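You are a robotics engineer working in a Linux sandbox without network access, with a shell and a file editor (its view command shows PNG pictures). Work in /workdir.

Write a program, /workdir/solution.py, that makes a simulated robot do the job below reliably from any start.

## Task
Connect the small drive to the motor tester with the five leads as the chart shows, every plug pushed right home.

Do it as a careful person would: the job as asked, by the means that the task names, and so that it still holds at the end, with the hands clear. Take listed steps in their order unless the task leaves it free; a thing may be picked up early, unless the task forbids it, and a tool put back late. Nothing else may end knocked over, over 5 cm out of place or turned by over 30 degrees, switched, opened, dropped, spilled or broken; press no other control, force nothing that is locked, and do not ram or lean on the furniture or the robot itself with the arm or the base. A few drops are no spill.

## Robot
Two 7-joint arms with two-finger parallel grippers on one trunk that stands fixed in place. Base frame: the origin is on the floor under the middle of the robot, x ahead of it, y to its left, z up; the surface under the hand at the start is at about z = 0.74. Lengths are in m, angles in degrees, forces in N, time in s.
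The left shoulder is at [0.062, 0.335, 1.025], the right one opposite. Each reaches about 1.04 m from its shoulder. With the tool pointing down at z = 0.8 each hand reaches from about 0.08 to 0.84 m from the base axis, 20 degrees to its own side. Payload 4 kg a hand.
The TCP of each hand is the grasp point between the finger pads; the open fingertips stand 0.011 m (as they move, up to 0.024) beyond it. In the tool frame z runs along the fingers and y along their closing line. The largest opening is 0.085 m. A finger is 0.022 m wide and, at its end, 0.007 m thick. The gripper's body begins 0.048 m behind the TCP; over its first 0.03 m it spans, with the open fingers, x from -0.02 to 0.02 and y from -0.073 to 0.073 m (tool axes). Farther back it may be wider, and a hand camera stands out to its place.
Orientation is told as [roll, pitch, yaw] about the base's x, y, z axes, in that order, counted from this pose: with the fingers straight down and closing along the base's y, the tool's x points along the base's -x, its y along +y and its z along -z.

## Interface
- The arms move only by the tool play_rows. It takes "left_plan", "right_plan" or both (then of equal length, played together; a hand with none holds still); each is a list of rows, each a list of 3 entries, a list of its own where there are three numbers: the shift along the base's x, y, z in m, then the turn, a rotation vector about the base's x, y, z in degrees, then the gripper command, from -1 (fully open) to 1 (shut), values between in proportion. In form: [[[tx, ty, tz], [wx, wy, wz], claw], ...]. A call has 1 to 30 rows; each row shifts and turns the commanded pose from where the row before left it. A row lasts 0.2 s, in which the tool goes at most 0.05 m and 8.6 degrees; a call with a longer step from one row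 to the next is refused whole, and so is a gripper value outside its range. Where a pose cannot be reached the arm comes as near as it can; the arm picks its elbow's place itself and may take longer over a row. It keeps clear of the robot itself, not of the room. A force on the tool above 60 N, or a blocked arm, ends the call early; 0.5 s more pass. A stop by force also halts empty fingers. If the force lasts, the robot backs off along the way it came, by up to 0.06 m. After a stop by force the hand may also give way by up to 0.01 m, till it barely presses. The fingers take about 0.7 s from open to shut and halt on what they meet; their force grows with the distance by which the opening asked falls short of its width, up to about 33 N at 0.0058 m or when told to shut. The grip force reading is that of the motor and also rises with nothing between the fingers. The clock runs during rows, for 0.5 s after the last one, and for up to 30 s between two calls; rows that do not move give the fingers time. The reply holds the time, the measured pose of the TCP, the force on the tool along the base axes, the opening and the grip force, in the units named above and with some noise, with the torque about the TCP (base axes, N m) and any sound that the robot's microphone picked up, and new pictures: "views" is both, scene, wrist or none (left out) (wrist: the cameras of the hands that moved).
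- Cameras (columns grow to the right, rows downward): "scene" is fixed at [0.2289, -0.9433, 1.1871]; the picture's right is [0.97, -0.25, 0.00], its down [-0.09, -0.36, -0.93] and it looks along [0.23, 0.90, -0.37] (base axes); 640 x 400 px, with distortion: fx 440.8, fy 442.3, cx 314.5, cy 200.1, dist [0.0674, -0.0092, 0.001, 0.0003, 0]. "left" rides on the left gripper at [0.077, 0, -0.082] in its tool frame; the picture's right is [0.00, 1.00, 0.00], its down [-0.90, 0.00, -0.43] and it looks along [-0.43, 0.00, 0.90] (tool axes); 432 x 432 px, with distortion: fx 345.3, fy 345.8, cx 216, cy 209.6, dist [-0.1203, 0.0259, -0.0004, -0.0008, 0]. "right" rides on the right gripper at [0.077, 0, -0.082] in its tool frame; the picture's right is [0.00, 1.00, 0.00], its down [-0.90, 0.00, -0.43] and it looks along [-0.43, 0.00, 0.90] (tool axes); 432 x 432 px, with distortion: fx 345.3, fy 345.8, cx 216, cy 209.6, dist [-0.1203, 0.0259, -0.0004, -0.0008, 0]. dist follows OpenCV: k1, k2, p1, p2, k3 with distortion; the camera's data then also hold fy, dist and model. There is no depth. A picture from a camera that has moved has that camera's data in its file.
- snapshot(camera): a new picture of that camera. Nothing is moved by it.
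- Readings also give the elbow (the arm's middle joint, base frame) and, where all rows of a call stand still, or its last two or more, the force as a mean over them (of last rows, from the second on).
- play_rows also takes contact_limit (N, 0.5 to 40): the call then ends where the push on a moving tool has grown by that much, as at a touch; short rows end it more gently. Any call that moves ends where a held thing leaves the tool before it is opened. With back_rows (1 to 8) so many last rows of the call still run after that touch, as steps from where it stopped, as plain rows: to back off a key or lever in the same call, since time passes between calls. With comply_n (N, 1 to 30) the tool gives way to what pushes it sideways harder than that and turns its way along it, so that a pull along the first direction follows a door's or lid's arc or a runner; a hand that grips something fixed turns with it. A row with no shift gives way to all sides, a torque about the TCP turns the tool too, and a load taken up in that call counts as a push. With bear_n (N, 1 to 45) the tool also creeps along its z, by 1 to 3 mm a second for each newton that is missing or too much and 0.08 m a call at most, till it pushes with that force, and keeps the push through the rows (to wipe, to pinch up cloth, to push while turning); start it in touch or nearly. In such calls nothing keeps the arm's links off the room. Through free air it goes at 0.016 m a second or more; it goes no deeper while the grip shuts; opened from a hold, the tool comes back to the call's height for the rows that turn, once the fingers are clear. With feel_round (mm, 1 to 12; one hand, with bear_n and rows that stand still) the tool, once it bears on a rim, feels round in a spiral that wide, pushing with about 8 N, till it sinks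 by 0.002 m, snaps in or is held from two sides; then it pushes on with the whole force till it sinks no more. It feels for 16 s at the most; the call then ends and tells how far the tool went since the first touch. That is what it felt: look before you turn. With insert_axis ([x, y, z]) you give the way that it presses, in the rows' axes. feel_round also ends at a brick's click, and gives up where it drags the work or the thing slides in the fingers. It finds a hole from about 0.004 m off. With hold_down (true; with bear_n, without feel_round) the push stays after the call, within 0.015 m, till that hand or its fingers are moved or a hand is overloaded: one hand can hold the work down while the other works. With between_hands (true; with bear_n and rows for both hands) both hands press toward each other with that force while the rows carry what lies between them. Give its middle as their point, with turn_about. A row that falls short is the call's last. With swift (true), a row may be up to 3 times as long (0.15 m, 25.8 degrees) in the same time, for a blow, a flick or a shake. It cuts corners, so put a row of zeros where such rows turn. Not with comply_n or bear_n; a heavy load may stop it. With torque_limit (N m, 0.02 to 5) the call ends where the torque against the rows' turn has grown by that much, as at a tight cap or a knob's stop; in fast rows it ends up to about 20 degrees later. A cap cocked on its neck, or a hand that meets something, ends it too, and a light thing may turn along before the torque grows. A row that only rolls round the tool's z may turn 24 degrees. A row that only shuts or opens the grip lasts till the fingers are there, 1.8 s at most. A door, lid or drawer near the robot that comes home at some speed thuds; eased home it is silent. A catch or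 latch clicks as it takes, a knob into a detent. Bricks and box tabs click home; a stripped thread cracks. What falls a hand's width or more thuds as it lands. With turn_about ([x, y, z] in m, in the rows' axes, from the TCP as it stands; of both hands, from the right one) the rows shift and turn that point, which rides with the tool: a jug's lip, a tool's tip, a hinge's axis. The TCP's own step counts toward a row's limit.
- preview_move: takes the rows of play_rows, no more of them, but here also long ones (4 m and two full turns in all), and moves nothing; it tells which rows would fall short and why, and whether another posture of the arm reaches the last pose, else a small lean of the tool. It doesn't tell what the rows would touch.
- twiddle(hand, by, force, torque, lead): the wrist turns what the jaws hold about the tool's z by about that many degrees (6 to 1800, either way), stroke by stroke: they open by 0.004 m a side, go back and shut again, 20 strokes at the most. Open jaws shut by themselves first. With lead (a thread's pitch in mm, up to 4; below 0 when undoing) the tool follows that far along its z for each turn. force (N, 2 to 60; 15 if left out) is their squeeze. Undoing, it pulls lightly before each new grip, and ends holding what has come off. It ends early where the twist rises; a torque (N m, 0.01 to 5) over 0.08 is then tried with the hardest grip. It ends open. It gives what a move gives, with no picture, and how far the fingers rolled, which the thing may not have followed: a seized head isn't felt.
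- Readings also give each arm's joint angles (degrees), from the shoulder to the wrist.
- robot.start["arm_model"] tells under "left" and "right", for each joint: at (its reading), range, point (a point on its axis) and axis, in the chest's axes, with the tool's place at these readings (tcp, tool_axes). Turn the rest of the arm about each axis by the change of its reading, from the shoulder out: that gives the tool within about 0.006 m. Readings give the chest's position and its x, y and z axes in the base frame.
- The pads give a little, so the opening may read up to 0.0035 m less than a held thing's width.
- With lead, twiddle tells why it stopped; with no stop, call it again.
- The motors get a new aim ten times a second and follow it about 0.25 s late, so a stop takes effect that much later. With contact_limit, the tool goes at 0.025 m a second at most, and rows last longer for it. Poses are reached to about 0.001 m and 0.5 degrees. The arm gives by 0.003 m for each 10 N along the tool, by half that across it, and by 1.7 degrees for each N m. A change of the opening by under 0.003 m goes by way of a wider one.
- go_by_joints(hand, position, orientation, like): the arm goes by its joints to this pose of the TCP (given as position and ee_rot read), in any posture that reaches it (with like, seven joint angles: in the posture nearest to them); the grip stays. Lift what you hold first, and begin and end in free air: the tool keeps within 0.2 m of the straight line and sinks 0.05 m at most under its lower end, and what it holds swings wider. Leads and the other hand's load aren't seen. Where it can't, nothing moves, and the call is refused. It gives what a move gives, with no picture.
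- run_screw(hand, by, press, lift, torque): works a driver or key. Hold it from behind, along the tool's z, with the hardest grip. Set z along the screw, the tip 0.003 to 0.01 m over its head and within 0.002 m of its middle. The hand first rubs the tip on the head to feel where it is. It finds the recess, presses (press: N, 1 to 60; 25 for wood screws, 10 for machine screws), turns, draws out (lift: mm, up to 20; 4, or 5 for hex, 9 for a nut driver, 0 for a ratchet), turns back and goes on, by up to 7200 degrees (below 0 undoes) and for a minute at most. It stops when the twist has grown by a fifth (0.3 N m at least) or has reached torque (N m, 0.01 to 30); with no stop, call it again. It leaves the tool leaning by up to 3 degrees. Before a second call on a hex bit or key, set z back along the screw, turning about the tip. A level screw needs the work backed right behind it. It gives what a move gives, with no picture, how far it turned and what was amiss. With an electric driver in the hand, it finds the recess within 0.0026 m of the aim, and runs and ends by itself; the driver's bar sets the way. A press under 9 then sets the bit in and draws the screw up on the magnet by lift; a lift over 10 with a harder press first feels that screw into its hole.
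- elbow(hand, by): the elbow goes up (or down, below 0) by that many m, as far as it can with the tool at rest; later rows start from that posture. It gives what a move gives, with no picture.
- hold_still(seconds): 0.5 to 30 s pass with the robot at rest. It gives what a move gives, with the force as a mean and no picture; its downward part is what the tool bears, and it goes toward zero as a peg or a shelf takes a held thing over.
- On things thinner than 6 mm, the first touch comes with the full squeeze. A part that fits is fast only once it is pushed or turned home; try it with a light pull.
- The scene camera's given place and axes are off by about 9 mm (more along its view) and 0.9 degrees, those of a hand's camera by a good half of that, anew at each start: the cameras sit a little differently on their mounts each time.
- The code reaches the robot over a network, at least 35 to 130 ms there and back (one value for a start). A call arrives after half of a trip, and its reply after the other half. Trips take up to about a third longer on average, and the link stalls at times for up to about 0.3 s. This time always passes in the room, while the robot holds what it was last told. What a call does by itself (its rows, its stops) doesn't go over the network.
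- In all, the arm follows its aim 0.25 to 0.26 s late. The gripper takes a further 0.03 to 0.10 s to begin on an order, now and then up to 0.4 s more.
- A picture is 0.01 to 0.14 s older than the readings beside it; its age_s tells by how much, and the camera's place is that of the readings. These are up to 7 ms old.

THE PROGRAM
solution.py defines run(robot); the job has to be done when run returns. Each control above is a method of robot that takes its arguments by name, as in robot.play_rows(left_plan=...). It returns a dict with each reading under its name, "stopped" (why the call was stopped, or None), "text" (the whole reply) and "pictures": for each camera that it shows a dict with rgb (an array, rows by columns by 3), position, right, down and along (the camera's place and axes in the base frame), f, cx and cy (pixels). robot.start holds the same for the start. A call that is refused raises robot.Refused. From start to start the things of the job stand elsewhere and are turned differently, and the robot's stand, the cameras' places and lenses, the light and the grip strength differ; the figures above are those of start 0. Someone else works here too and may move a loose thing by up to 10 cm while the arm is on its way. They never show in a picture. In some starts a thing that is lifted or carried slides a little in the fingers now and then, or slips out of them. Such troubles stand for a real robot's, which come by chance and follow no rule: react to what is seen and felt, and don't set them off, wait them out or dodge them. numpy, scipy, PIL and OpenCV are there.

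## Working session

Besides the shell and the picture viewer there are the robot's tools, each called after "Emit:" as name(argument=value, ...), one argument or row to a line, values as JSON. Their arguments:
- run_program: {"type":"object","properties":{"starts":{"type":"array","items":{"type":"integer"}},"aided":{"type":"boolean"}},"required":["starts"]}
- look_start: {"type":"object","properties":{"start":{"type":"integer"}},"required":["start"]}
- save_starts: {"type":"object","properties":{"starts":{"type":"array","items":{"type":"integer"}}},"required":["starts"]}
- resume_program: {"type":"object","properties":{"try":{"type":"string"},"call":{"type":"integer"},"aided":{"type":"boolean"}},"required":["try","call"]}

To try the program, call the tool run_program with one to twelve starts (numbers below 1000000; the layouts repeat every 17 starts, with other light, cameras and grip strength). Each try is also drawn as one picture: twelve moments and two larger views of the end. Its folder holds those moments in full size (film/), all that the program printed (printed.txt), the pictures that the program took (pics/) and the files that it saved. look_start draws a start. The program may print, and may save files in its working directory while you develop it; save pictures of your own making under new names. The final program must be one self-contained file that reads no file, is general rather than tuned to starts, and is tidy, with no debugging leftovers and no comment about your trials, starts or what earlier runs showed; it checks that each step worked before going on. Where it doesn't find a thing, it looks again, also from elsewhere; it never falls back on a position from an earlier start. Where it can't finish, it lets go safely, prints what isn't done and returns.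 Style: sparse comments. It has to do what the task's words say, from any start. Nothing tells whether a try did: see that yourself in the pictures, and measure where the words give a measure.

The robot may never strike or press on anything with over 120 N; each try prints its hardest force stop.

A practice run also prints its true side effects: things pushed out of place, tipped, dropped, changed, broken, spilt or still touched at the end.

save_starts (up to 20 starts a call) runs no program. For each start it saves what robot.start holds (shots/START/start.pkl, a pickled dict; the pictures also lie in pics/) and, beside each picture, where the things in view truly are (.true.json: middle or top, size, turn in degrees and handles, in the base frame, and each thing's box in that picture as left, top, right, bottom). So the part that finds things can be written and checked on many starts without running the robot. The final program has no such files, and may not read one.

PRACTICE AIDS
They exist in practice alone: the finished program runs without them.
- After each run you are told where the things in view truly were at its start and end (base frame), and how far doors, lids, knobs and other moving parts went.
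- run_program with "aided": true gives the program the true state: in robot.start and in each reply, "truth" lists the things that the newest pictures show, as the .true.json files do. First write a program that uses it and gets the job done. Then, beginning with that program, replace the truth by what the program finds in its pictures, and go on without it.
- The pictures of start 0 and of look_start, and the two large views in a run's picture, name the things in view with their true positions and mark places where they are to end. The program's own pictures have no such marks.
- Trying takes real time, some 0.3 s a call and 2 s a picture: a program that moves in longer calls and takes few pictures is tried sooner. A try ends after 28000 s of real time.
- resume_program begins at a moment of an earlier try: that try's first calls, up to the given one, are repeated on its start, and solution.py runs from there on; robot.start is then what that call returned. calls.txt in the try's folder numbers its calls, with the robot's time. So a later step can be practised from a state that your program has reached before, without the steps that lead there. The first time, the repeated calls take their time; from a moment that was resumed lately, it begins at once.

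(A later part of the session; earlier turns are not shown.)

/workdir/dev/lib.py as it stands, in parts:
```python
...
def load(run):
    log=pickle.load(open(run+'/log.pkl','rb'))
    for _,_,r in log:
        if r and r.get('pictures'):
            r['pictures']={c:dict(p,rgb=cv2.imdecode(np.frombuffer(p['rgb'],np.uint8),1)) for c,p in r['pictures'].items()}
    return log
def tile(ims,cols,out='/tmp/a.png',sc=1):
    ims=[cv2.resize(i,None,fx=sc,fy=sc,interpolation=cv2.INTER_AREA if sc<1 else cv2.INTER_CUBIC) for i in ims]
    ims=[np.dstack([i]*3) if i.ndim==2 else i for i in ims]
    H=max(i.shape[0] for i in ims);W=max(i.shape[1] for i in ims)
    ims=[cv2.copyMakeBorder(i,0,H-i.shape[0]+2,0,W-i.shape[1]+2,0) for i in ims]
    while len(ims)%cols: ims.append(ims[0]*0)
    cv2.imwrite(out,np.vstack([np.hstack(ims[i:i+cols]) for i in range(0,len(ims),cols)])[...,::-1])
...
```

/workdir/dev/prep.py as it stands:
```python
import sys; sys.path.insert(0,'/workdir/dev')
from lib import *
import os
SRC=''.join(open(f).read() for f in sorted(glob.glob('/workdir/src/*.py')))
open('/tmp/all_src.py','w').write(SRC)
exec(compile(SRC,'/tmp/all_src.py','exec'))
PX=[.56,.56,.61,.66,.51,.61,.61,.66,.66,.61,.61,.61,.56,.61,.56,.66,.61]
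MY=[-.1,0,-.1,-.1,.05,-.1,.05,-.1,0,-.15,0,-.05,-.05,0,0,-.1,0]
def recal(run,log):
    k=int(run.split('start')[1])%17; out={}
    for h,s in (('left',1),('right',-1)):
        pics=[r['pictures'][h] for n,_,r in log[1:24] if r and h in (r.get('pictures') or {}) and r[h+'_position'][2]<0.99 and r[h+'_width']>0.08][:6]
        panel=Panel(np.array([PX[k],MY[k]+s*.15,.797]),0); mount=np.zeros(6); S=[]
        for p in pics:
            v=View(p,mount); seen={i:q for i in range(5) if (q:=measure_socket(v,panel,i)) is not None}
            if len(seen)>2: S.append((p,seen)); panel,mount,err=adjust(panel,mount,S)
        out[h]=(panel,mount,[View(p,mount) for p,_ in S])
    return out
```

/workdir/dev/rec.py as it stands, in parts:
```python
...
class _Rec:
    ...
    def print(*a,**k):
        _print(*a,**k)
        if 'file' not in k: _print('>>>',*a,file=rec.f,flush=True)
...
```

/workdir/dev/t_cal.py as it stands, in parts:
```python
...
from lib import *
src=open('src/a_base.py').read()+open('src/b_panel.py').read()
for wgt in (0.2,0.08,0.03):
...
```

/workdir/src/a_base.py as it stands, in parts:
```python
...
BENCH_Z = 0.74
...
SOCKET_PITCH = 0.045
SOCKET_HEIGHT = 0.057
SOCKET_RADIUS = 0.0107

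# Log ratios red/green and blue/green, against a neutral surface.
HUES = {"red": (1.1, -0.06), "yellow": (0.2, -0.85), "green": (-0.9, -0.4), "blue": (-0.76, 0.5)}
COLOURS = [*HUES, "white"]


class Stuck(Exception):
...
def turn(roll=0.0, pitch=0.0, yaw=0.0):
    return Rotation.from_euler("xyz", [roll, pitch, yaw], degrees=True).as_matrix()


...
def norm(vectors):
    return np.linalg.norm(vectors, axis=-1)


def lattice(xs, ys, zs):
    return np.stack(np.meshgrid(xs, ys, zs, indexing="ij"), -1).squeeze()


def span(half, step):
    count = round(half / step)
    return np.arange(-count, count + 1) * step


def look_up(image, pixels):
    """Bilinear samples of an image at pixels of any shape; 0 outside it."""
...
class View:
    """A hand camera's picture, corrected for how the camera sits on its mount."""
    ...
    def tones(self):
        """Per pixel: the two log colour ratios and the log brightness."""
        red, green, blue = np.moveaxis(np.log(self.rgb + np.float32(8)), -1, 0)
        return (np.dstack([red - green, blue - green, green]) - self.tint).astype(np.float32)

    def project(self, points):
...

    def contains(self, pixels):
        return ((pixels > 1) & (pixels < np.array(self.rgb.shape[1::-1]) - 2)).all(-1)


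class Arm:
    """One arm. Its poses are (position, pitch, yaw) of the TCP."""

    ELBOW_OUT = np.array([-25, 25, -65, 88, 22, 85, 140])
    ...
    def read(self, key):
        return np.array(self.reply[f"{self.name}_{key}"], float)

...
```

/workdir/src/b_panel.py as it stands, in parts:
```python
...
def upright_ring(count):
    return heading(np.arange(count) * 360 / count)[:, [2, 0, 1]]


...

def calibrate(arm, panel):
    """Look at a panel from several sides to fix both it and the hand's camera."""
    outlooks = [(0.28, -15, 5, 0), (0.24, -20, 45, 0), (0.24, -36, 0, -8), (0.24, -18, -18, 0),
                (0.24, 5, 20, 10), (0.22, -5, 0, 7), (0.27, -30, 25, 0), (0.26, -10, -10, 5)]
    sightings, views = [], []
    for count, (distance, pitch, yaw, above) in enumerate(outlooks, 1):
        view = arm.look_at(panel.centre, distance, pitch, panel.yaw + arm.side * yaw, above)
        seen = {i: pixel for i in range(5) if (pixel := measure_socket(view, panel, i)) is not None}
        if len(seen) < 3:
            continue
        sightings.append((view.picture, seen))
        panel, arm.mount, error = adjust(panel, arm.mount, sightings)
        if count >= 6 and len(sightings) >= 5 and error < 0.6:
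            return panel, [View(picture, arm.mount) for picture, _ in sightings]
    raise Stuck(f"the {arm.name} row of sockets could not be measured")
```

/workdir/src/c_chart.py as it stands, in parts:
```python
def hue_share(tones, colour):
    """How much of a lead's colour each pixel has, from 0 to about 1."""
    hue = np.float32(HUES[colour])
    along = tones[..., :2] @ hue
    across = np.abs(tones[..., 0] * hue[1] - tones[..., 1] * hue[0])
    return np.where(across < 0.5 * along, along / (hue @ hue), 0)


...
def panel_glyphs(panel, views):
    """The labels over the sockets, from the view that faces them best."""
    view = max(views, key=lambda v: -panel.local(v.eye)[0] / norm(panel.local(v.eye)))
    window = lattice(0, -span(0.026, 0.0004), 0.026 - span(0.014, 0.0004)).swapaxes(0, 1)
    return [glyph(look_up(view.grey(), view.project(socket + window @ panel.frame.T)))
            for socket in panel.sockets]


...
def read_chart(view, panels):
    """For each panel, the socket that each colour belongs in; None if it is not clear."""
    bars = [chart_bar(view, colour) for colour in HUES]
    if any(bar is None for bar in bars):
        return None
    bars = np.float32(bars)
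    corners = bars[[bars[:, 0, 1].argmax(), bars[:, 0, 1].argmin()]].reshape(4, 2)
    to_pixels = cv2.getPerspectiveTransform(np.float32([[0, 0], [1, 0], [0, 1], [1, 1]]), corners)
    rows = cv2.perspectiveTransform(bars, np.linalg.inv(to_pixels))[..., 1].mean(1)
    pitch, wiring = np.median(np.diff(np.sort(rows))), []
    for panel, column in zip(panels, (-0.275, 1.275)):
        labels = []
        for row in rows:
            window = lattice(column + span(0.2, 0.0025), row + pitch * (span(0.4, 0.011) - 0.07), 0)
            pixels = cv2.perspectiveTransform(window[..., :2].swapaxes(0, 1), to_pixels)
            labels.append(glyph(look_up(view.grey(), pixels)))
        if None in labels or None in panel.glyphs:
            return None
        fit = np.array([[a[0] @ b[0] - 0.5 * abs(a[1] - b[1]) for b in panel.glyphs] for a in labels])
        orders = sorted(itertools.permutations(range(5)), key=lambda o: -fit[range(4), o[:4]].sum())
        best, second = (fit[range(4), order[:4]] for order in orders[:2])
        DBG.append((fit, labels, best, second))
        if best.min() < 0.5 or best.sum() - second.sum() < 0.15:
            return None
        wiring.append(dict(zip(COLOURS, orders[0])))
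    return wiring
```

View /tmp/a.png

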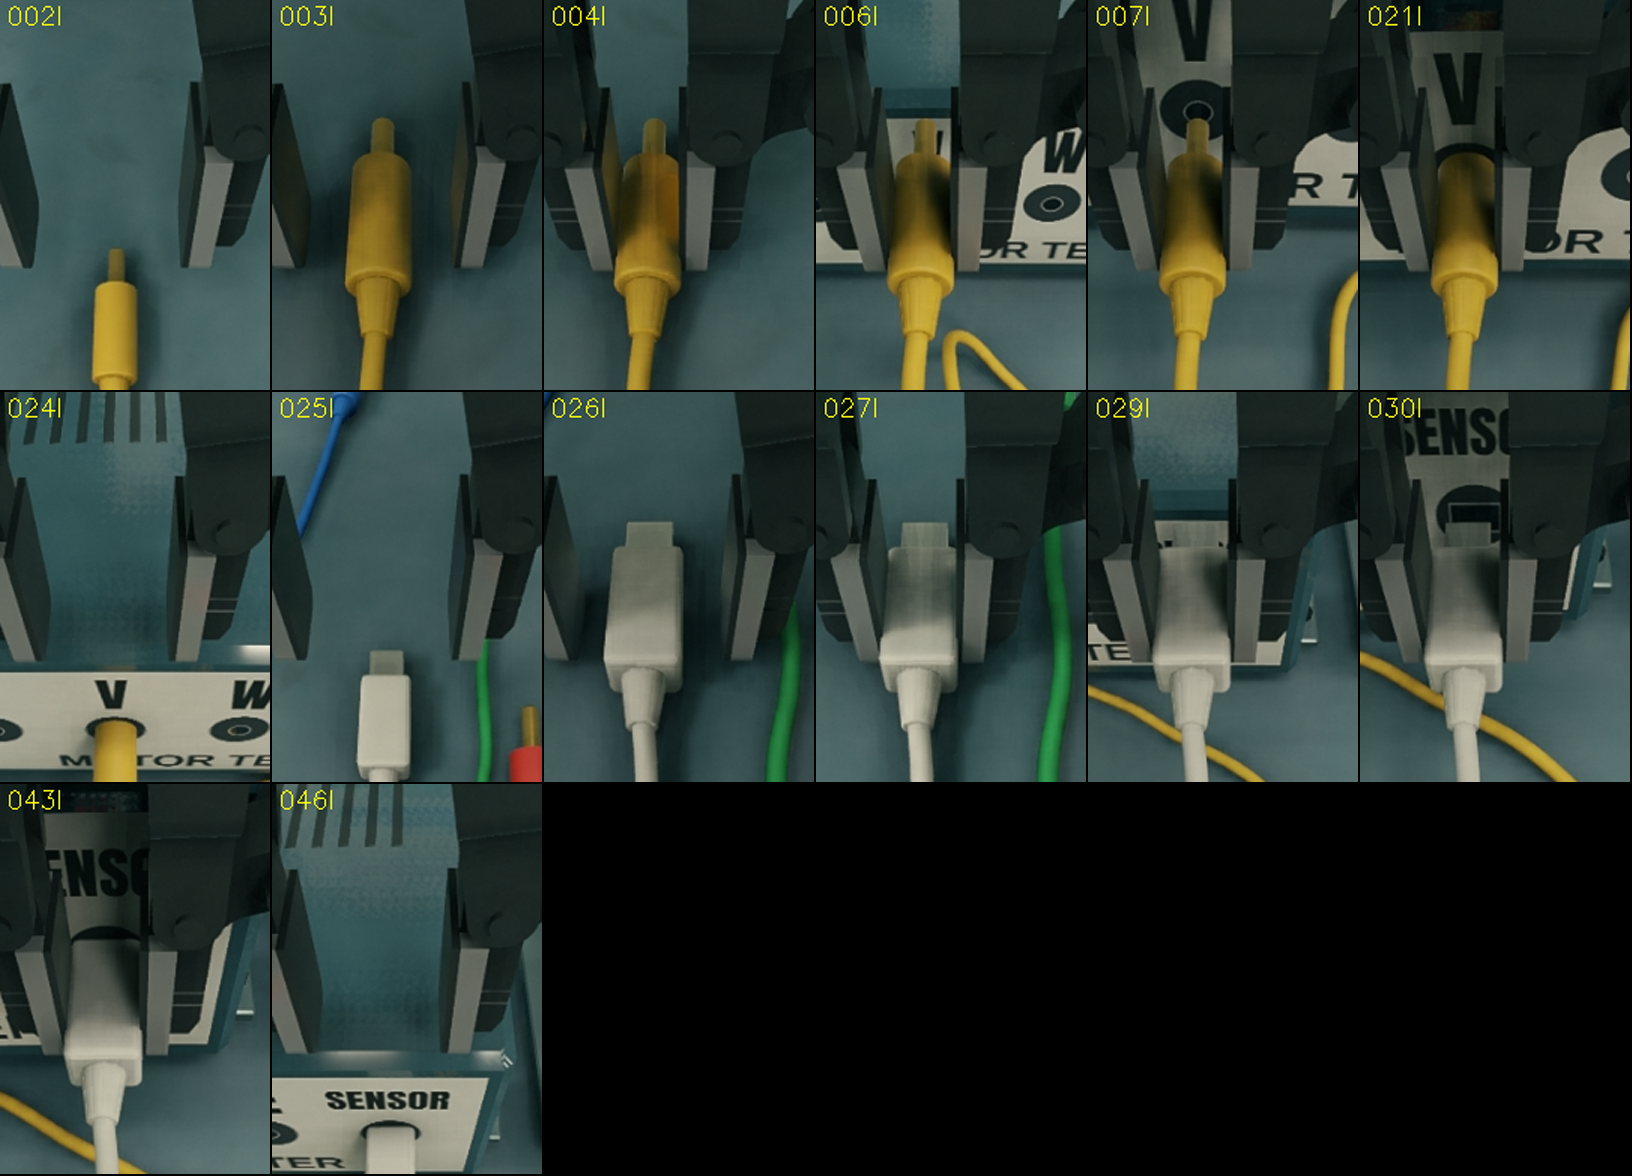

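```bash
cd /workdir && python3 - <<'E'
s=open('src/a_base.py').read()
s=s.replace('''SOCKET_RADIUS = 0.0107
''','''SOCKET_RADIUS = 0.0107

PLUG_RADIUS = 0.0075
PLUG_FACE = 0.017
PLUG_TAIL = 0.029
CABLE = 0.005
''')
s=s.replace('''    def contains(self, pixels):
        return ((pixels > 1) & (pixels < np.array(self.rgb.shape[1::-1]) - 2)).all(-1)
''','''    def contains(self, pixels):
        """Whether the pixels lie in the picture and clear of the open fingers."""
        lens = self.picture
        rays = (pixels - [lens["cx"], lens["cy"]]) / lens["f"]
        fingers = (rays[..., 1] > 0.09) & (np.abs(rays[..., 0]) > 0.3 + 0.2 * rays[..., 1])
        return ((pixels > 1) & (pixels < np.array(self.rgb.shape[1::-1]) - 2)).all(-1) & ~fingers
''')
open('src/a_base.py','w').write(s)
s=open('src/b_panel.py').read()
s=s.replace('''            return panel, [View(picture, arm.mount) for picture, _ in sightings]
''','''            views = [View(picture, arm.mount) for picture, _ in sightings]
            arm.tint = panel_tint(panel, views)
            panel.glyphs = panel_glyphs(panel, views)
            return panel
''').replace('''def calibrate(''','''def panel_tint(panel, views):
    """The camera's colour cast, from the bare metal between the sockets."""
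    bare = panel.at(lattice(0, SOCKET_PITCH * (np.arange(4) - 1.5), span(0.008, 0.002)))
    return np.median([look_up(view.tones(), view.project(bare)) for view in views], (0, 1, 2))


def calibrate(''')
open('src/b_panel.py','w').write(s)
s=open('src/c_chart.py').read()
s=s.replace("        DBG.append((fit, labels, best, second))\n","")
open('src/c_chart.py','w').write(s)
E
cat > src/d_plug.py <<'E'
class Plug(namedtuple("Plug", "colour centre pitch yaw")):
    """A plug, placed by the middle of its body."""

    @property
    def frame(self):
        return turn(0, self.pitch, self.yaw)

    @property
    def pin(self):
        return 0.013 if self.colour == "white" else 0.018

    @property
    def width(self):
        return 0.017 if self.colour == "white" else 0.015

    def at(self, local):
        return self.centre + np.asarray(local) @ self.frame.T

    def local(self, points):
        return (points - self.centre) @ self.frame

    def parts(self):
        """The corners of its pin, body, strain relief and first bit of cable."""
        ring = upright_ring(20)
        box = lattice(0, [-1, 1], [-1, 1]).reshape(4, 3)
        flat = self.colour == "white"
        pin = box * [0, 0.006, 0.0035] if flat else ring * 0.003
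        body = box * [0, 0.0085, 0.007] if flat else ring * PLUG_RADIUS
        lofts = [((PLUG_FACE, pin), (PLUG_FACE + self.pin, pin)),
                 ((-PLUG_FACE, body), (PLUG_FACE, body)),
                 ((-PLUG_TAIL, ring * 0.0033), (-PLUG_FACE, ring * 0.005)),
                 ((-0.04, ring * 0.0035), (-PLUG_TAIL, ring * 0.0035))]
        return [np.vstack([shape + [x, 0, 0] for x, shape in loft]) for loft in lofts]


def outline(plug, view):
    """Points of a plug on its outline in a view, their outward normals, and which are the pin's."""
    parts, hulls, found = plug.parts(), [], []
    for part in parts:
        pixels = np.float32(view.project(plug.at(part)))
        order = cv2.convexHull(pixels, returnPoints=False).ravel()
        hulls.append((part[order], pixels[order]))
    for index, (corners, pixels) in enumerate(hulls[:3]):
        others = [hull for _, hull in hulls if hull is not pixels]
        for i in range(len(corners)):
            run, rise = pixels[i] - pixels[i - 1]
            count = int(norm(corners[i] - corners[i - 1]) / 0.0025) + 1
            for share in (np.arange(count) + 0.5) / count:
                point = corners[i] + share * (corners[i - 1] - corners[i])
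                pixel = view.project(plug.at(point)).tolist()
                if all(cv2.pointPolygonTest(hull, pixel, True) < -0.7 for hull in others):
                    found.append((point, np.array([rise, -run]) / np.hypot(run, rise), index == 0))
    return [np.array(column) for column in zip(*found)]


def standing_out(view, colour):
    """A mix of the colour channels in which this colour is bright."""
    mixes = {"red": (1, -1, 0), "yellow": (0.7, 0.3, -1), "green": (-0.8, 1.4, -0.6),
             "blue": (-1, 0, 1), "white": (1.6, 0, -0.8)}
    rgb = view.rgb / np.exp([view.tint[0], 0, view.tint[1]])
    return np.float32(rgb @ mixes[colour] / np.percentile(rgb, 70))


def fit_plug(plug, views, spread):
    """Lay a plug's outline on its edges in the views; also tell the share of it that fits.

    The spread gives how far it may be off along its own axes, in pitch and in yaw.
    """
    rng, spread = np.random.default_rng(0), np.array(spread)
    metal = "white" if plug.colour == "white" else "yellow"
    images = [np.dstack([standing_out(v, plug.colour), standing_out(v, metal)]) for v in views]
    mean, scatter, fitted = np.zeros(5), np.eye(5), plug
    for reach in (4, 4, 3, 3, 2, 2, 1.5, 1.5, 1.2, 1.2, 1.2, 1.2):
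        trials = np.vstack([mean, rng.multivariate_normal(mean, scatter, 500)])
        changes = trials * spread
        angles = changes[:, 3:] + [plug.pitch, plug.yaw]
        frames = Rotation.from_euler("yz", angles, degrees=True).as_matrix()
        steps = []
        for view, image in zip(views, images):
            points, normals, on_pin = outline(fitted, view)
            pixels = view.project(plug.at(changes[:, None, :3]) + points @ frames.swapaxes(1, 2))
            smooth = cv2.GaussianBlur(image, (0, 0), reach / 2)
            inner, outer = (look_up(smooth, pixels + way * reach * normals) for way in (-1, 1))
            steps.append(np.where(on_pin, (inner - outer)[..., 1], (inner - outer)[..., 0]))
        steps = np.hstack(steps)
        scores = np.log1p(np.maximum(steps, 0) / 0.08).mean(1) - 0.004 * (trials ** 2).sum(1)
        best = trials[np.argsort(-scores)[:30]]
        scatter = (best - mean).T @ (best - mean) / len(best) + 1e-5 * np.eye(5)
        mean = best[:12].mean(0)
        change = mean * spread
        fitted = Plug(plug.colour, plug.at(change[:3]), plug.pitch + change[3], plug.yaw + change[4])
    return fitted, np.mean(steps[0] > 0.07)


class Bench:
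    """The leads as seen from above, in cells of a millimetre."""

    CELL = 0.001

    def __init__(self, views, middle, depth, width, is_open):
        points = lattice(middle[0] + span(depth / 2, self.CELL),
                         middle[1] + span(width / 2, self.CELL), BENCH_Z + PLUG_RADIUS)
        self.points, self.views = points, views
        self.leads = np.zeros((len(COLOURS), *points.shape[:2]), np.float32)
        self.top = np.zeros(points.shape[:2], bool)
        nearest = np.where(is_open(points), np.inf, 0)
        for view in views:
            pixels, distance = view.project(points), norm(points - view.eye)
            seen = view.contains(pixels) & (nearest > 0)
            if seen.any():
                leads, top = self.classify(look_up(view.tones(), pixels), seen)
                taken = seen & (distance < nearest)
                self.leads[:, taken], self.top[taken] = leads[:, taken], top[taken]
                nearest[taken] = distance[taken]

    @staticmethod
    def classify(tones, seen):
        """Each lead's share of each cell, and where the ground is the bench's top."""
        usual = np.median(tones[seen][::7], 0)
        tones[~seen] = usual
        shares = [np.clip((hue_share(tones, colour) - 0.4) / 0.3, 0, 1) for colour in HUES]
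        coloured = cv2.dilate(np.max(shares, 0), np.ones((5, 5))) > 0.3
        plain = np.where(coloured[..., None], 0, tones - usual)
        ground = (cv2.medianBlur(np.uint8(np.clip(128 + 150 * plain, 0, 255)), 55) - 128.0) / 150
        bright = (plain - ground) @ [0.8, -0.4, 1]
        neutral = norm(tones[..., :2]) < 0.17
        white = np.clip((bright - 0.15) / 0.2, 0, 1) * (neutral & ~coloured)
        return np.array(shares + [white]), norm(ground[..., :2]) < 0.09

    def under(self, layer, points):
        cells = (points - self.points[0, 0])[..., 1::-1] / self.CELL
        return look_up(np.asarray(layer, np.float32), cells)

    def lead(self, colour):
        return self.leads[COLOURS.index(colour)]

    def find_plugs(self, colour):
        """Plugs of a colour as (score, plug), the clearest first."""
        lead, found = self.lead(colour), []
        thickness = cv2.GaussianBlur(lead, (0, 0), 6)
        for _ in range(6):
            cell = np.unravel_index(thickness.argmax(), thickness.shape)
            if thickness[cell] < 0.45:
                break
            score, plug = self.match(colour, self.points[cell], span(0.012, 0.003), span(180, 8))
            score, plug = self.match(colour, plug.centre, span(0.003, 0.001), plug.yaw + span(8, 2))
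            cv2.circle(thickness, (int(cell[1]), int(cell[0])), 18, 0, -1)
            found.append((score, plug))
        found.sort(key=lambda item: -item[0])
        return [(score, plug) for i, (score, plug) in enumerate(found)
                if all(norm(plug.centre - other.centre) > 0.03 for _, other in found[:i])]

    def match(self, colour, centre, offsets, yaws):
        """The best fit of a plug's shape: a thick body, bare flanks and a cable at one end."""
        def cover(xs, ys):
            local = lattice(xs, ys, 0) * self.CELL
            points = centres[:, None, None, None] + np.einsum("kij,xyj->kxyi", frames, local)
            return self.under(self.lead(colour), points)

        centres = (centre + lattice(offsets, offsets, 0)).reshape(-1, 3)
        frames = np.array([turn(yaw=yaw) for yaw in yaws])
        length, fan = span(15, 3), span(10, 2)
        patches = [(1.0, length, span(6, 3)), (-0.8, length, [-11, 11]),
                   (0.2, [-26, -21], [-2, 2]), (-0.3, [-25, -21, 21, 25], [-7, 7])]
        score = sum(weight * cover(xs, ys).mean((2, 3)) for weight, xs, ys in patches)
        for way in (-1, 1):
            score -= 0.3 * way * cover(way * np.arange(38, 56, 4), fan).max(3).mean(2)
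        i, k = np.unravel_index(score.argmax(), score.shape)
        return score[i, k], Plug(colour, centres[i], 0.0, yaws[k])


E
cat >> dev/prep.py <<'E'
def true_plugs(r):
    out=[]
    for t in r.get('truth') or []:
        if t['name'].endswith('plug'): out.append(t)
    return out
def compare(plug,T):
    T=[t for t in T if t['name'].startswith(plug.colour)]
    if not T: return 'no truth'
    c=plug.at([0.0005 if plug.colour=='white' else 0.003,0,0])
    t=min(T,key=lambda t:norm(np.array(t['centre'])-c))
    return f"err {((c-t['centre'])@plug.frame*1000).round(1)} dyaw {(plug.yaw-t['yaw'])%180-90:.1f} yaw {plug.yaw:.0f} pitch {plug.pitch:.1f} tilt {t.get('tilt')}"
PAL=np.array([[255,0,0],[255,220,0],[0,200,0],[40,90,255],[255,255,255]])
def paint(b):
    im=np.einsum('kxy,kc->xyc',b.leads,PAL)+b.top[...,None]*40
    return np.ascontiguousarray(np.clip(im,0,255).astype(np.uint8))
def draw(plug,view,im=None):
    im=cv2.resize(view.rgb,None,fx=3,fy=3,interpolation=cv2.INTER_CUBIC)
    P=view.project(plug.at(outline(plug,view)[0]))
    for p in P: cv2.circle(im,tuple(np.round(p*3+1).astype(int).tolist()),1,(255,0,255),-1)
    c=np.clip((P.mean(0)*3).astype(int),[150,260],[1296-150,1296-260])
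    return im[c[1]-260:c[1]+260,c[0]-150:c[0]+150][::-1,::-1]
E
cat > dev/t_bench.py <<'E'
exec(open('/workdir/dev/prep.py').read())
import time
ims=[];hs=[]
for run in sys.argv[1:]:
    log=load(run); C=recal(run,log); V={}
    mk={h:(lambda p,m=m,t=panel_tint(pn,vs):View(p,m,t)) for h,(pn,m,vs) in C.items()}
    mid=(C['left'][0].centre+C['right'][0].centre)/2; T=[]
    for n,k,r in log[1:]:
        for h in (r.get('pictures') or {}):
            if r[h+'_position'][2]>1.1 and r[h+'_ee_rot'][1]>3: V[h]=mk[h](r['pictures'][h]); T+=true_plugs(r)
    is_open=lambda p:(p[...,0]<mid[0]-0.003)|((np.abs(p[...,1]-mid[1])>0.31)&(p[...,0]<mid[0]+0.12))
    t=time.time(); b=Bench(list(V.values()),mid-[0.15,0,0],0.56,1.2,is_open); print(run,'t',time.time()-t)
    for c in COLOURS:
        for s,p in b.find_plugs(c): print(f'  {c:7s} {s:.2f}',p.centre[:2],compare(p,T))
    print('t',time.time()-t); ims.append(paint(b)[::-1,::-1])
    for n,k,r in log[1:]:
        for h in (r.get('pictures') or {}):
            if r[h+'_width']<0.03:
                v=mk[h](r['pictures'][h]); b=Bench([v],r[h+'_position'],0.2,0.2,is_open)
                s,p=min([f for c in COLOURS for f in b.find_plugs(c)],key=lambda f:norm(f[1].centre-r[h+'_position']))
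                t=time.time(); q,ok=fit_plug(p,[v],[.002,.002,0,0,3])
                print(f'  hover {p.colour:7s} {s:.2f}',compare(p,true_plugs(r)),'|',round(ok,2),compare(q,true_plugs(r)),round(time.time()-t,2)); hs.append(draw(q,v))
tile(ims,1); tile(hs,7,'/tmp/b.png',0.8)
E
python3 dev/t_bench.py runs/007*
```

```text
runs/007_start1007 t 0.7291042804718018
  red     1.49 [ 0.4174 -0.3277] err [-0.2 -1.8  0.5] dyaw 0.0 yaw -94 pitch 0.0 tilt 90
  red     1.48 [0.4654 0.2253] err [-0.7 -0.7  0.5] dyaw 1.0 yaw 86 pitch 0.0 tilt 90
  yellow  1.41 [ 0.3694 -0.1887] err [-0.3 -1.6  0.5] dyaw 2.0 yaw -90 pitch 0.0 tilt 90
  yellow  1.40 [0.3894 0.3683] err [ 0.3 -0.5  0.5] dyaw 0.0 yaw 88 pitch 0.0 tilt 90
  green   1.50 [ 0.4884 -0.3167] err [-1.4 -1.   0.5] dyaw 3.0 yaw -82 pitch 0.0 tilt 90
  green   1.48 [0.4034 0.2313] err [-0.8  0.1  0.5] dyaw 1.0 yaw 98 pitch 0.0 tilt 90
  blue    1.45 [0.2344 0.2823] err [-1.7 -0.1  0.5] dyaw 3.0 yaw 94 pitch 0.0 tilt 90
  blue    1.44 [ 0.2434 -0.2737] err [-0.3 -1.6  0.5] dyaw -1.0 yaw -90 pitch 0.0 tilt 90
  white   1.50 [0.3004 0.4413] err [-0.2 -0.4  0.5] dyaw -2.0 yaw 90 pitch 0.0 tilt 90
  white   1.31 [ 0.1854 -0.4137] err [ 297.2 -134.6    0.5] dyaw -2.0 yaw -90 pitch 0.0 tilt 90
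  white   0.78 [ 0.1824 -0.3147] err [-131.3  201.6    0.5] dyaw 20.0 yaw 112 pitch 0.0 tilt 90
t 1.5562517642974854
  hover yellow  1.50 err [ 0.  -0.2  0.5] dyaw 2.0 yaw 90 pitch 0.0 tilt 90 | 1.0 err [ 0.3 -0.5  0.5] dyaw 0.1 yaw 88 pitch 0.0 tilt 90 0.16
  hover green   1.50 err [ 1.7 -0.2  0.5] dyaw -1.0 yaw 96 pitch 0.0 tilt 90 | 1.0 err [ 0.3 -0.1  0.5] dyaw -0.2 yaw 97 pitch 0.0 tilt 90 0.17
  hover yellow  1.45 err [ 0.3 -0.6  0.5] dyaw 2.0 yaw -90 pitch 0.0 tilt 90 | 1.0 err [ 0.4 -1.3  0.5] dyaw 0.3 yaw -92 pitch 0.0 tilt 90 0.16
  hover red     1.45 err [-0.3 -1.   0.5] dyaw 0.0 yaw -94 pitch 0.0 tilt 90 | 1.0 err [ 0.4 -1.3  0.5] dyaw 0.6 yaw -93 pitch 0.0 tilt 90 0.16
runs/007_start17 t 0.6779994964599609
  red     1.43 [ 0.4998 -0.4679] err [-1.2 -0.7  0.5] dyaw -1.0 yaw -84 pitch 0.0 tilt 90
  red     1.35 [0.4208 0.0821] err [-2.  -0.3  0.5] dyaw 0.0 yaw 96 pitch 0.0 tilt 90
  yellow  1.44 [ 0.4188 -0.2539] err [-1.9  0.9 -4.5] dyaw 0.0 yaw -114 pitch 0.0 tilt 90
  yellow  1.28 [0.5118 0.2921] err [ 1.2 -1.1  0.5] dyaw -3.0 yaw 82 pitch 0.0 tilt 90
  green   1.50 [0.3948 0.2031] err [ 0.  -0.6  0.5] dyaw 0.0 yaw 94 pitch 0.0 tilt 90
  green   1.47 [ 0.4938 -0.3439] err [ 0.6 -0.4 -0.5] dyaw -3.0 yaw -72 pitch 0.0 tilt 88
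  blue    1.50 [0.3138 0.3011] err [ 1.1 -0.8  0.5] dyaw 0.0 yaw 90 pitch 0.0 tilt 90
  blue    1.50 [ 0.3138 -0.2549] err [-3.1 -0.2  0.5] dyaw 0.0 yaw -90 pitch 0.0 tilt 90
  white   1.50 [ 0.4568 -0.4509] err [3.5 0.3 0.5] dyaw -1.0 yaw -80 pitch 0.0 tilt 90
  white   1.50 [0.3688 0.1021] err [-1.5 -0.6  0.5] dyaw -1.0 yaw 98 pitch 0.0 tilt 90
  white   1.02 [ 0.2298 -0.0899] err [ 173.3 -163.8    0.5] dyaw -1.0 yaw -82 pitch 0.0 tilt 90
  white   1.01 [ 0.2368 -0.0359] err [-124.9  145.1    0.5] dyaw -3.0 yaw 96 pitch 0.0 tilt 90
t 1.5521836280822754
  hover white   1.50 err [1.5 0.1 0.5] dyaw -1.0 yaw 98 pitch 0.0 tilt 90 | 0.99 err [-0.3 -0.3  0.5] dyaw -0.4 yaw 99 pitch 0.0 tilt 90 0.16
  hover green   1.50 err [ 1.2 -1.1  0.5] dyaw -4.0 yaw 90 pitch 0.0 tilt 90 | 1.0 err [ 0.1 -0.5  0.5] dyaw -0.4 yaw 94 pitch 0.0 tilt 90 0.16
  hover red     1.50 err [-0.5 -0.3  0.5] dyaw 0.0 yaw 96 pitch 0.0 tilt 90 | 1.0 err [-0.3 -0.4  0.5] dyaw -0.3 yaw 96 pitch 0.0 tilt 90 0.17
  hover yellow  1.48 err [ 5.1 -1.7 -4.5] dyaw 0.0 yaw -114 pitch 0.0 tilt 90 | 1.0 err [ 4.2 -1.3 -4.5] dyaw 0.4 yaw -114 pitch 0.0 tilt 90 0.16
  hover white   1.50 err [ 6.  -2.1  0.5] dyaw -1.0 yaw -80 pitch 0.0 tilt 90 | 0.87 err [ 0.6 -1.8  0.5] dyaw -0.5 yaw -80 pitch 0.0 tilt 90 0.16
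runs/007_start24 t 0.6593341827392578
  red     1.49 [0.5575 0.2923] err [ 1.3 -0.4  0.5] dyaw -2.0 yaw 94 pitch 0.0 tilt 90
  red     1.49 [ 0.6095 -0.2637] err [-1.4 -1.2  0.5] dyaw -2.0 yaw -86 pitch 0.0 tilt 90
  yellow  1.37 [ 0.6485 -0.3467] err [-1.3 -1.5  0.5] dyaw -2.0 yaw -90 pitch 0.0 tilt 90
  yellow  1.36 [0.6315 0.2093] err [-0.7 -1.5  0.5] dyaw -2.0 yaw 90 pitch 0.0 tilt 90
  green   1.50 [ 0.6245 -0.4377] err [-1.3 -0.5  0.5] dyaw 0.0 yaw -90 pitch 0.0 tilt 90
  green   1.50 [0.6225 0.1173] err [-1.7 -0.5  0.5] dyaw 0.0 yaw 90 pitch 0.0 tilt 90
  green   0.83 [ 0.6295 -0.1287] err [-233.1  -84.6    0.5] dyaw -18.0 yaw 72 pitch 0.0 tilt 90
  blue    1.50 [0.4035 0.1873] err [0.3 0.5 0.5] dyaw 0.0 yaw 90 pitch 0.0 tilt 90
  blue    1.44 [ 0.3995 -0.3707] err [-0.3  0.5  0.5] dyaw 0.0 yaw -90 pitch 0.0 tilt 90
  white   1.50 [0.3755 0.2813] err [ 0.8 -0.5  0.5] dyaw -1.0 yaw 90 pitch 0.0 tilt 90
  white   1.50 [ 0.3855 -0.2797] err [ 2.2 -0.5  0.5] dyaw -1.0 yaw -90 pitch 0.0 tilt 90
  white   0.79 [ 0.3305 -0.5877] err [ -55.  -309.7    0.5] dyaw 89.0 yaw 0 pitch 0.0 tilt 90
  white   0.71 [0.3385 0.0143] err [267.2 -36.5   0.5] dyaw -1.0 yaw -90 pitch 0.0 tilt 90
t 1.621901273727417
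  hover white   1.50 err [1.5 0.6 0.5] dyaw -1.0 yaw 90 pitch 0.0 tilt 90 | 1.0 err [ 0.6 -0.3  0.5] dyaw -0.1 yaw 91 pitch 0.0 tilt 90 0.15
  hover blue    1.19 err [1.2 0.1 0.5] dyaw -2.0 yaw 88 pitch 0.0 tilt 90 | 1.0 err [0.3 0.3 0.5] dyaw -0.7 yaw 89 pitch 0.0 tilt 90 0.16
  hover red     1.50 err [-0.3  0.4  0.5] dyaw 0.0 yaw 96 pitch 0.0 tilt 90 | 1.0 err [-0.1  0.6  0.5] dyaw -0.7 yaw 95 pitch 0.0 tilt 90 0.16
  hover white   1.50 err [ 3.9 -0.3  0.5] dyaw -1.0 yaw -90 pitch 0.0 tilt 90 | 0.85 err [6.6 0.1 0.5] dyaw 4.9 yaw -84 pitch 0.0 tilt 90 0.16
  hover blue    1.47 err [ 0.2 -2.1  0.5] dyaw 0.0 yaw -90 pitch 0.0 tilt 90 | 0.96 err [ 0.2 -0.8  0.5] dyaw -0.2 yaw -90 pitch 0.0 tilt 90 0.16
```

View /tmp/a.png

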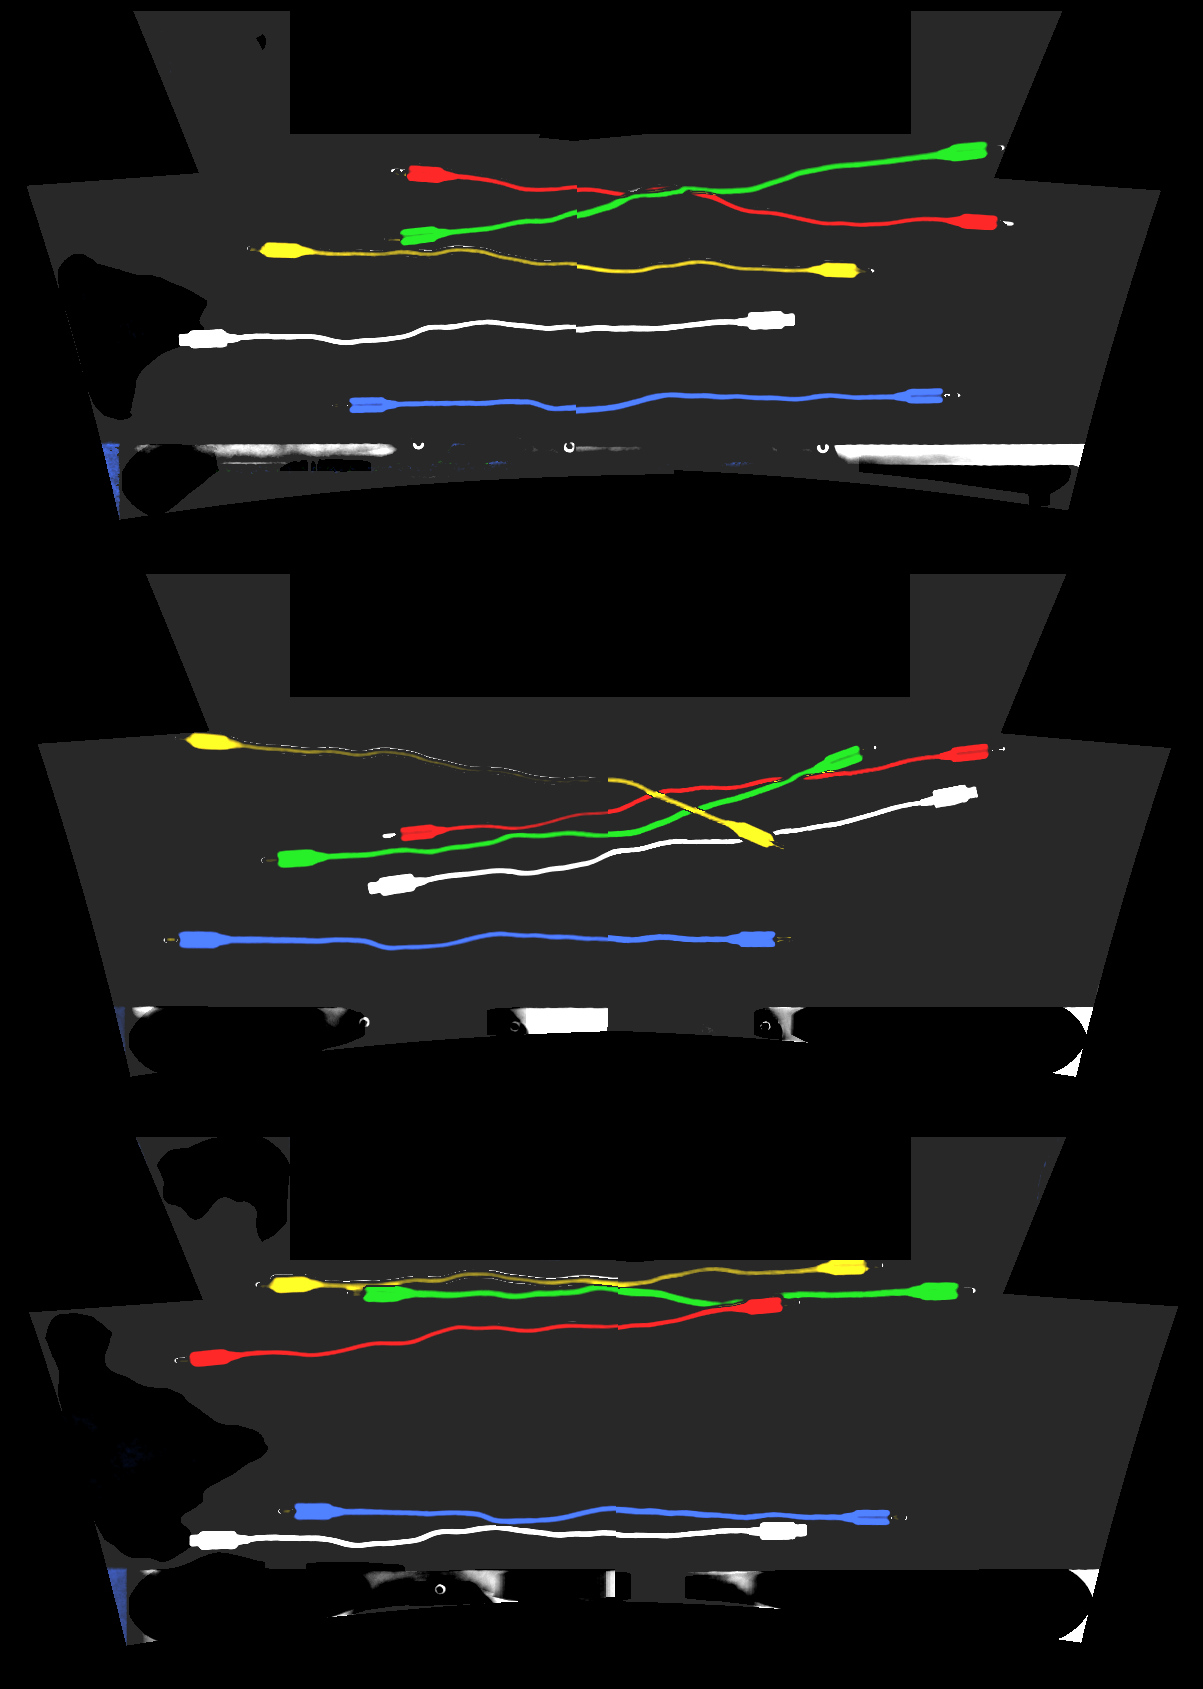

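View /tmp/b.png

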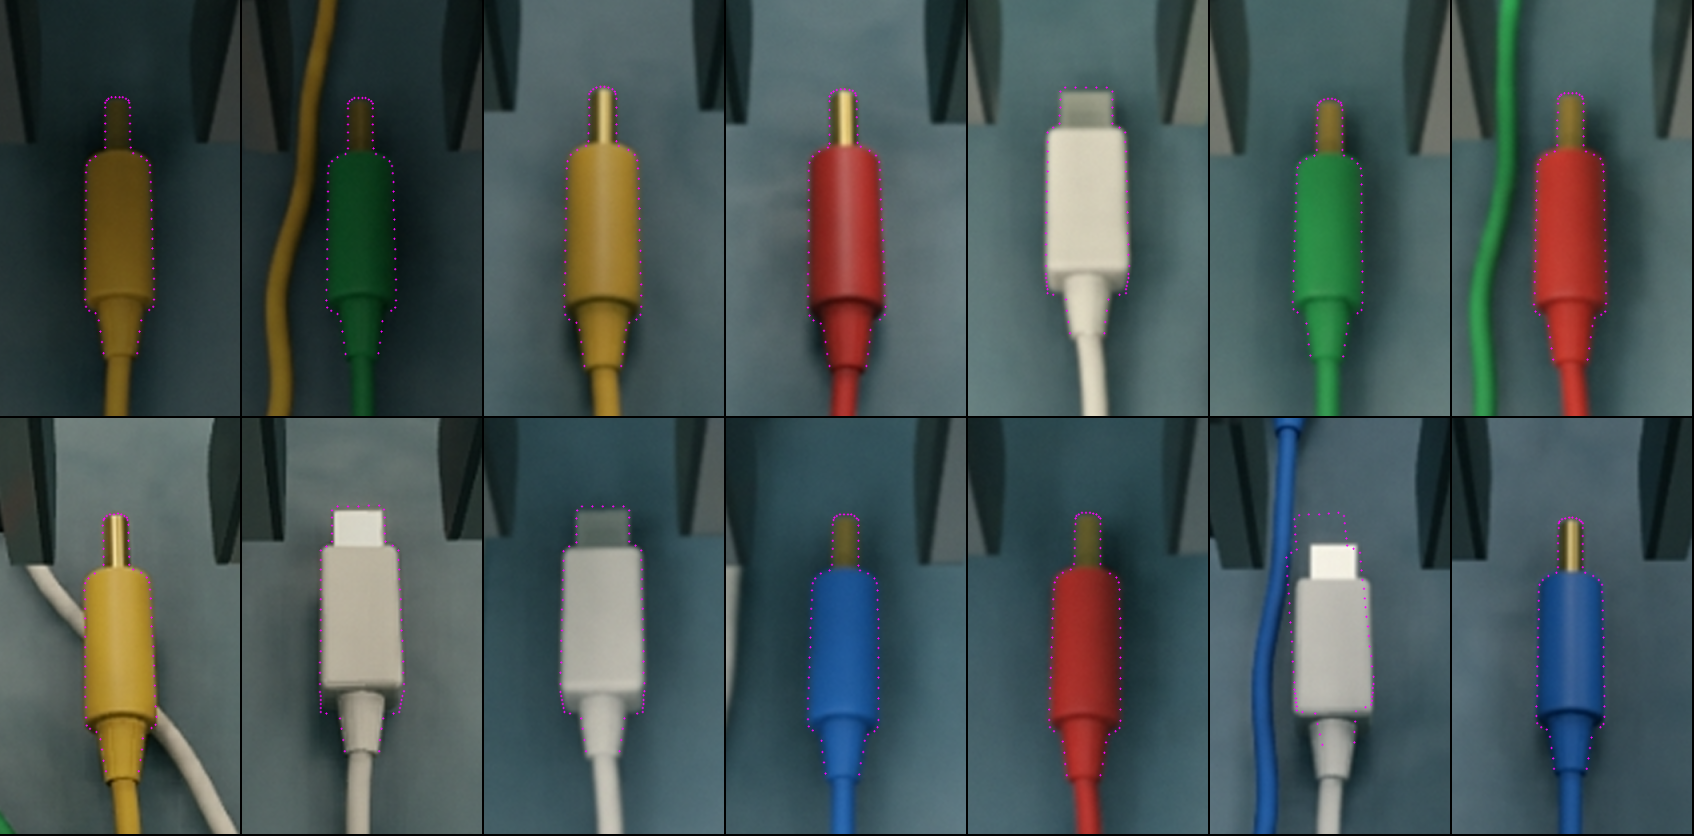

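```bash
cd /workdir && cut -c1-200 runs/004_start0/printed.txt | grep -E "pre|push|in |relax|open|heard" | head -50; cat dev/e4.py; cut -c1-200 runs/006_start9/printed.txt | head -30
```

```text
--- 7 pre t=15.5 real=5.0 stopped=None
--- 8 push t=16.9 real=1.9 stopped=None
--- 9 push t=18.3 real=1.6 stopped=None
--- 10 push t=19.8 real=1.3 stopped=None
--- 11 push t=21.2 real=2.0 stopped=None
--- 12 push t=22.7 real=1.5 stopped=None
--- 13 push t=24.1 real=1.3 stopped=None
--- 14 push t=25.5 real=1.3 stopped=None
--- 15 push t=26.9 real=2.0 stopped=None
--- 16 push t=28.4 real=1.4 stopped=None
    TEXT ["left joints allow a turn about the tool's z of: [60.0, -360.0]", 'heard: snap']
--- 17 push t=29.8 real=1.2 stopped=None
--- 18 push t=31.2 real=1.6 stopped=None
--- 19 push t=32.6 real=1.9 stopped=None
--- 20 push t=34.1 real=1.5 stopped=None
--- 21 in t=35.5 real=2.3 stopped=None
--- 22 relax t=36.5 real=1.6 stopped=None
--- 23 open t=38.5 real=2.1 stopped=None
--- 30 pre t=55.1 real=3.2 stopped=None
--- 31 push t=56.6 real=1.4 stopped=None
--- 32 push t=58.0 real=1.6 stopped=None
--- 33 push t=59.4 real=1.3 stopped=None
--- 34 push t=60.8 real=2.0 stopped=None
--- 35 push t=62.2 real=1.3 stopped=None
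--- 36 push t=63.6 real=1.2 stopped=None
--- 37 push t=65.0 real=1.3 stopped=None
    TEXT ["left joints allow a turn about the tool's z of: [60.0, -350.0]", 'heard: snap']
--- 38 push t=66.4 real=2.0 stopped=None
--- 39 push t=67.9 real=1.1 stopped=None
--- 40 push t=69.3 real=1.4 stopped=None
--- 41 push t=70.7 real=1.5 stopped=None
--- 42 push t=72.1 real=2.2 stopped=None
--- 43 in t=73.5 real=2.3 stopped=None
--- 44 relax t=74.6 real=1.3 stopped=None
--- 45 open t=76.6 real=1.5 stopped=None
def cl(w): return 1-2*w/0.085
def run(robot):
    g=Rig(robot)
    for h,p,like in (('right',[0.40,-0.36,1.08],[-45,30,-80,90,30,85,140]),('left',[0.40,0.08,1.08],[10,22,-30,80,12,80,140])):
        try:
            r=robot.go_by_joints(hand=h,position=p,orientation=[0,0,0],like=like); print(r['text'])
            g.p[h]=np.array(p)
        except robot.Refused as e: print('refused',e)
    def tr(n): print('      ',[(t['centre'],t['yaw']) for t in g.r['truth'] if t['name']==n+' plug'])
    def rake(h,n,c,top,pitch,F,ahead):
        R=rpy(0,pitch,0); T=R@DOWN
        p=np.array([c[0],c[1],0.74+top])-T@np.array([-ahead,0,0.0245])
        g.move({h:(p+[-0.01,0,0.05],R,1)},views='wrist',settle=1,tag='hover'); tr(n)
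        g.move({h:(p+[0,0,0.008],R,1)},step=0.02,tag='near')
        g.move({h:(p+[0,0,-0.004],R,1)},step=0.002,contact_limit=2.5,views='wrist',tag='touch'); print('expected z',p[2])
        p=g.p[h].copy()
        for k in range(2):
            g.move({h:(g.p[h]+[-0.04,0,0],R,1)},step=0.008,bear_n=F,views='wrist',tag='drag'); tr(n)
        g.p[h]=np.array(g.r[h+'_position'])
        g.move({h:(g.p[h]+[0,0,0.07],R,1)},views='wrist',settle=1,tag='up'); tr(n)
    rake('right','yellow',[0.598,-0.392],0.015,-8,4,0.004)
    rake('left','yellow',[0.587,0.125],0.005,-8,4,0.0)
    rake('left','green',[0.49,0.05],0.005,0,8,0.0)
    rake('left','white',[0.402,0.137],0.015,-8,4,0.0)
time_s: 8.5
left_position: [0.3758, 0.0166, 1.1229]
left_ee_rot: [0.0, 0.0, 0.0]
left_contact_force: [0.7, 0.0, 0.0]
left_moment: [-0.02, -0.05, 0.0]
left_width: 0.085
left_grip_force: 0.1
left_joint angles: [43.9, 18.1, -1.0, 70.5, 0.3, 91.4, 135.1]
left_elbow: [0.1611, 0.2432, 1.4243]
right_position: [0.3997, -0.3601, 1.0796]
right_ee_rot: [-0.1, -0.2, 0.1]
right_contact_force: [0.0, -0.1, 0.3]
right_moment: [-0.03, 0.0, 0.03]
right_width: 0.0852
right_grip_force: 0.1
right_joint angles: [-67.3, 26.9, -92.0, 94.4, 27.1, 86.9, 153.6]
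right_elbow: [0.1192, -0.5045, 1.4042]
chest position: [-0.0001, -0.0002, 1.0249]
chest axes: [[1.0, 0.0, 0.0], [0.0, 1.0, 0.0], [0.0, 0.0, 1.0]]
time_s: 10.7
left_position: [0.3998, 0.0804, 1.0797]
left_ee_rot: [0.2, 0.0, 0.0]
left_contact_force: [-0.4, -0.3, -0.1]
left_moment: [0.0, -0.01, -0.03]
left_width: 0.085
left_grip_force: 0.0
left_joint angles: [13.5, 18.1, -32.1, 81.5, 9.7, 83.2, 134.5]
left_elbow: [0.1859, 0.3085, 1.4275]
right_position: [0.3997, -0.3599, 1.0797]
right_ee_rot: [-0.1, -0.2, 0.2]
```

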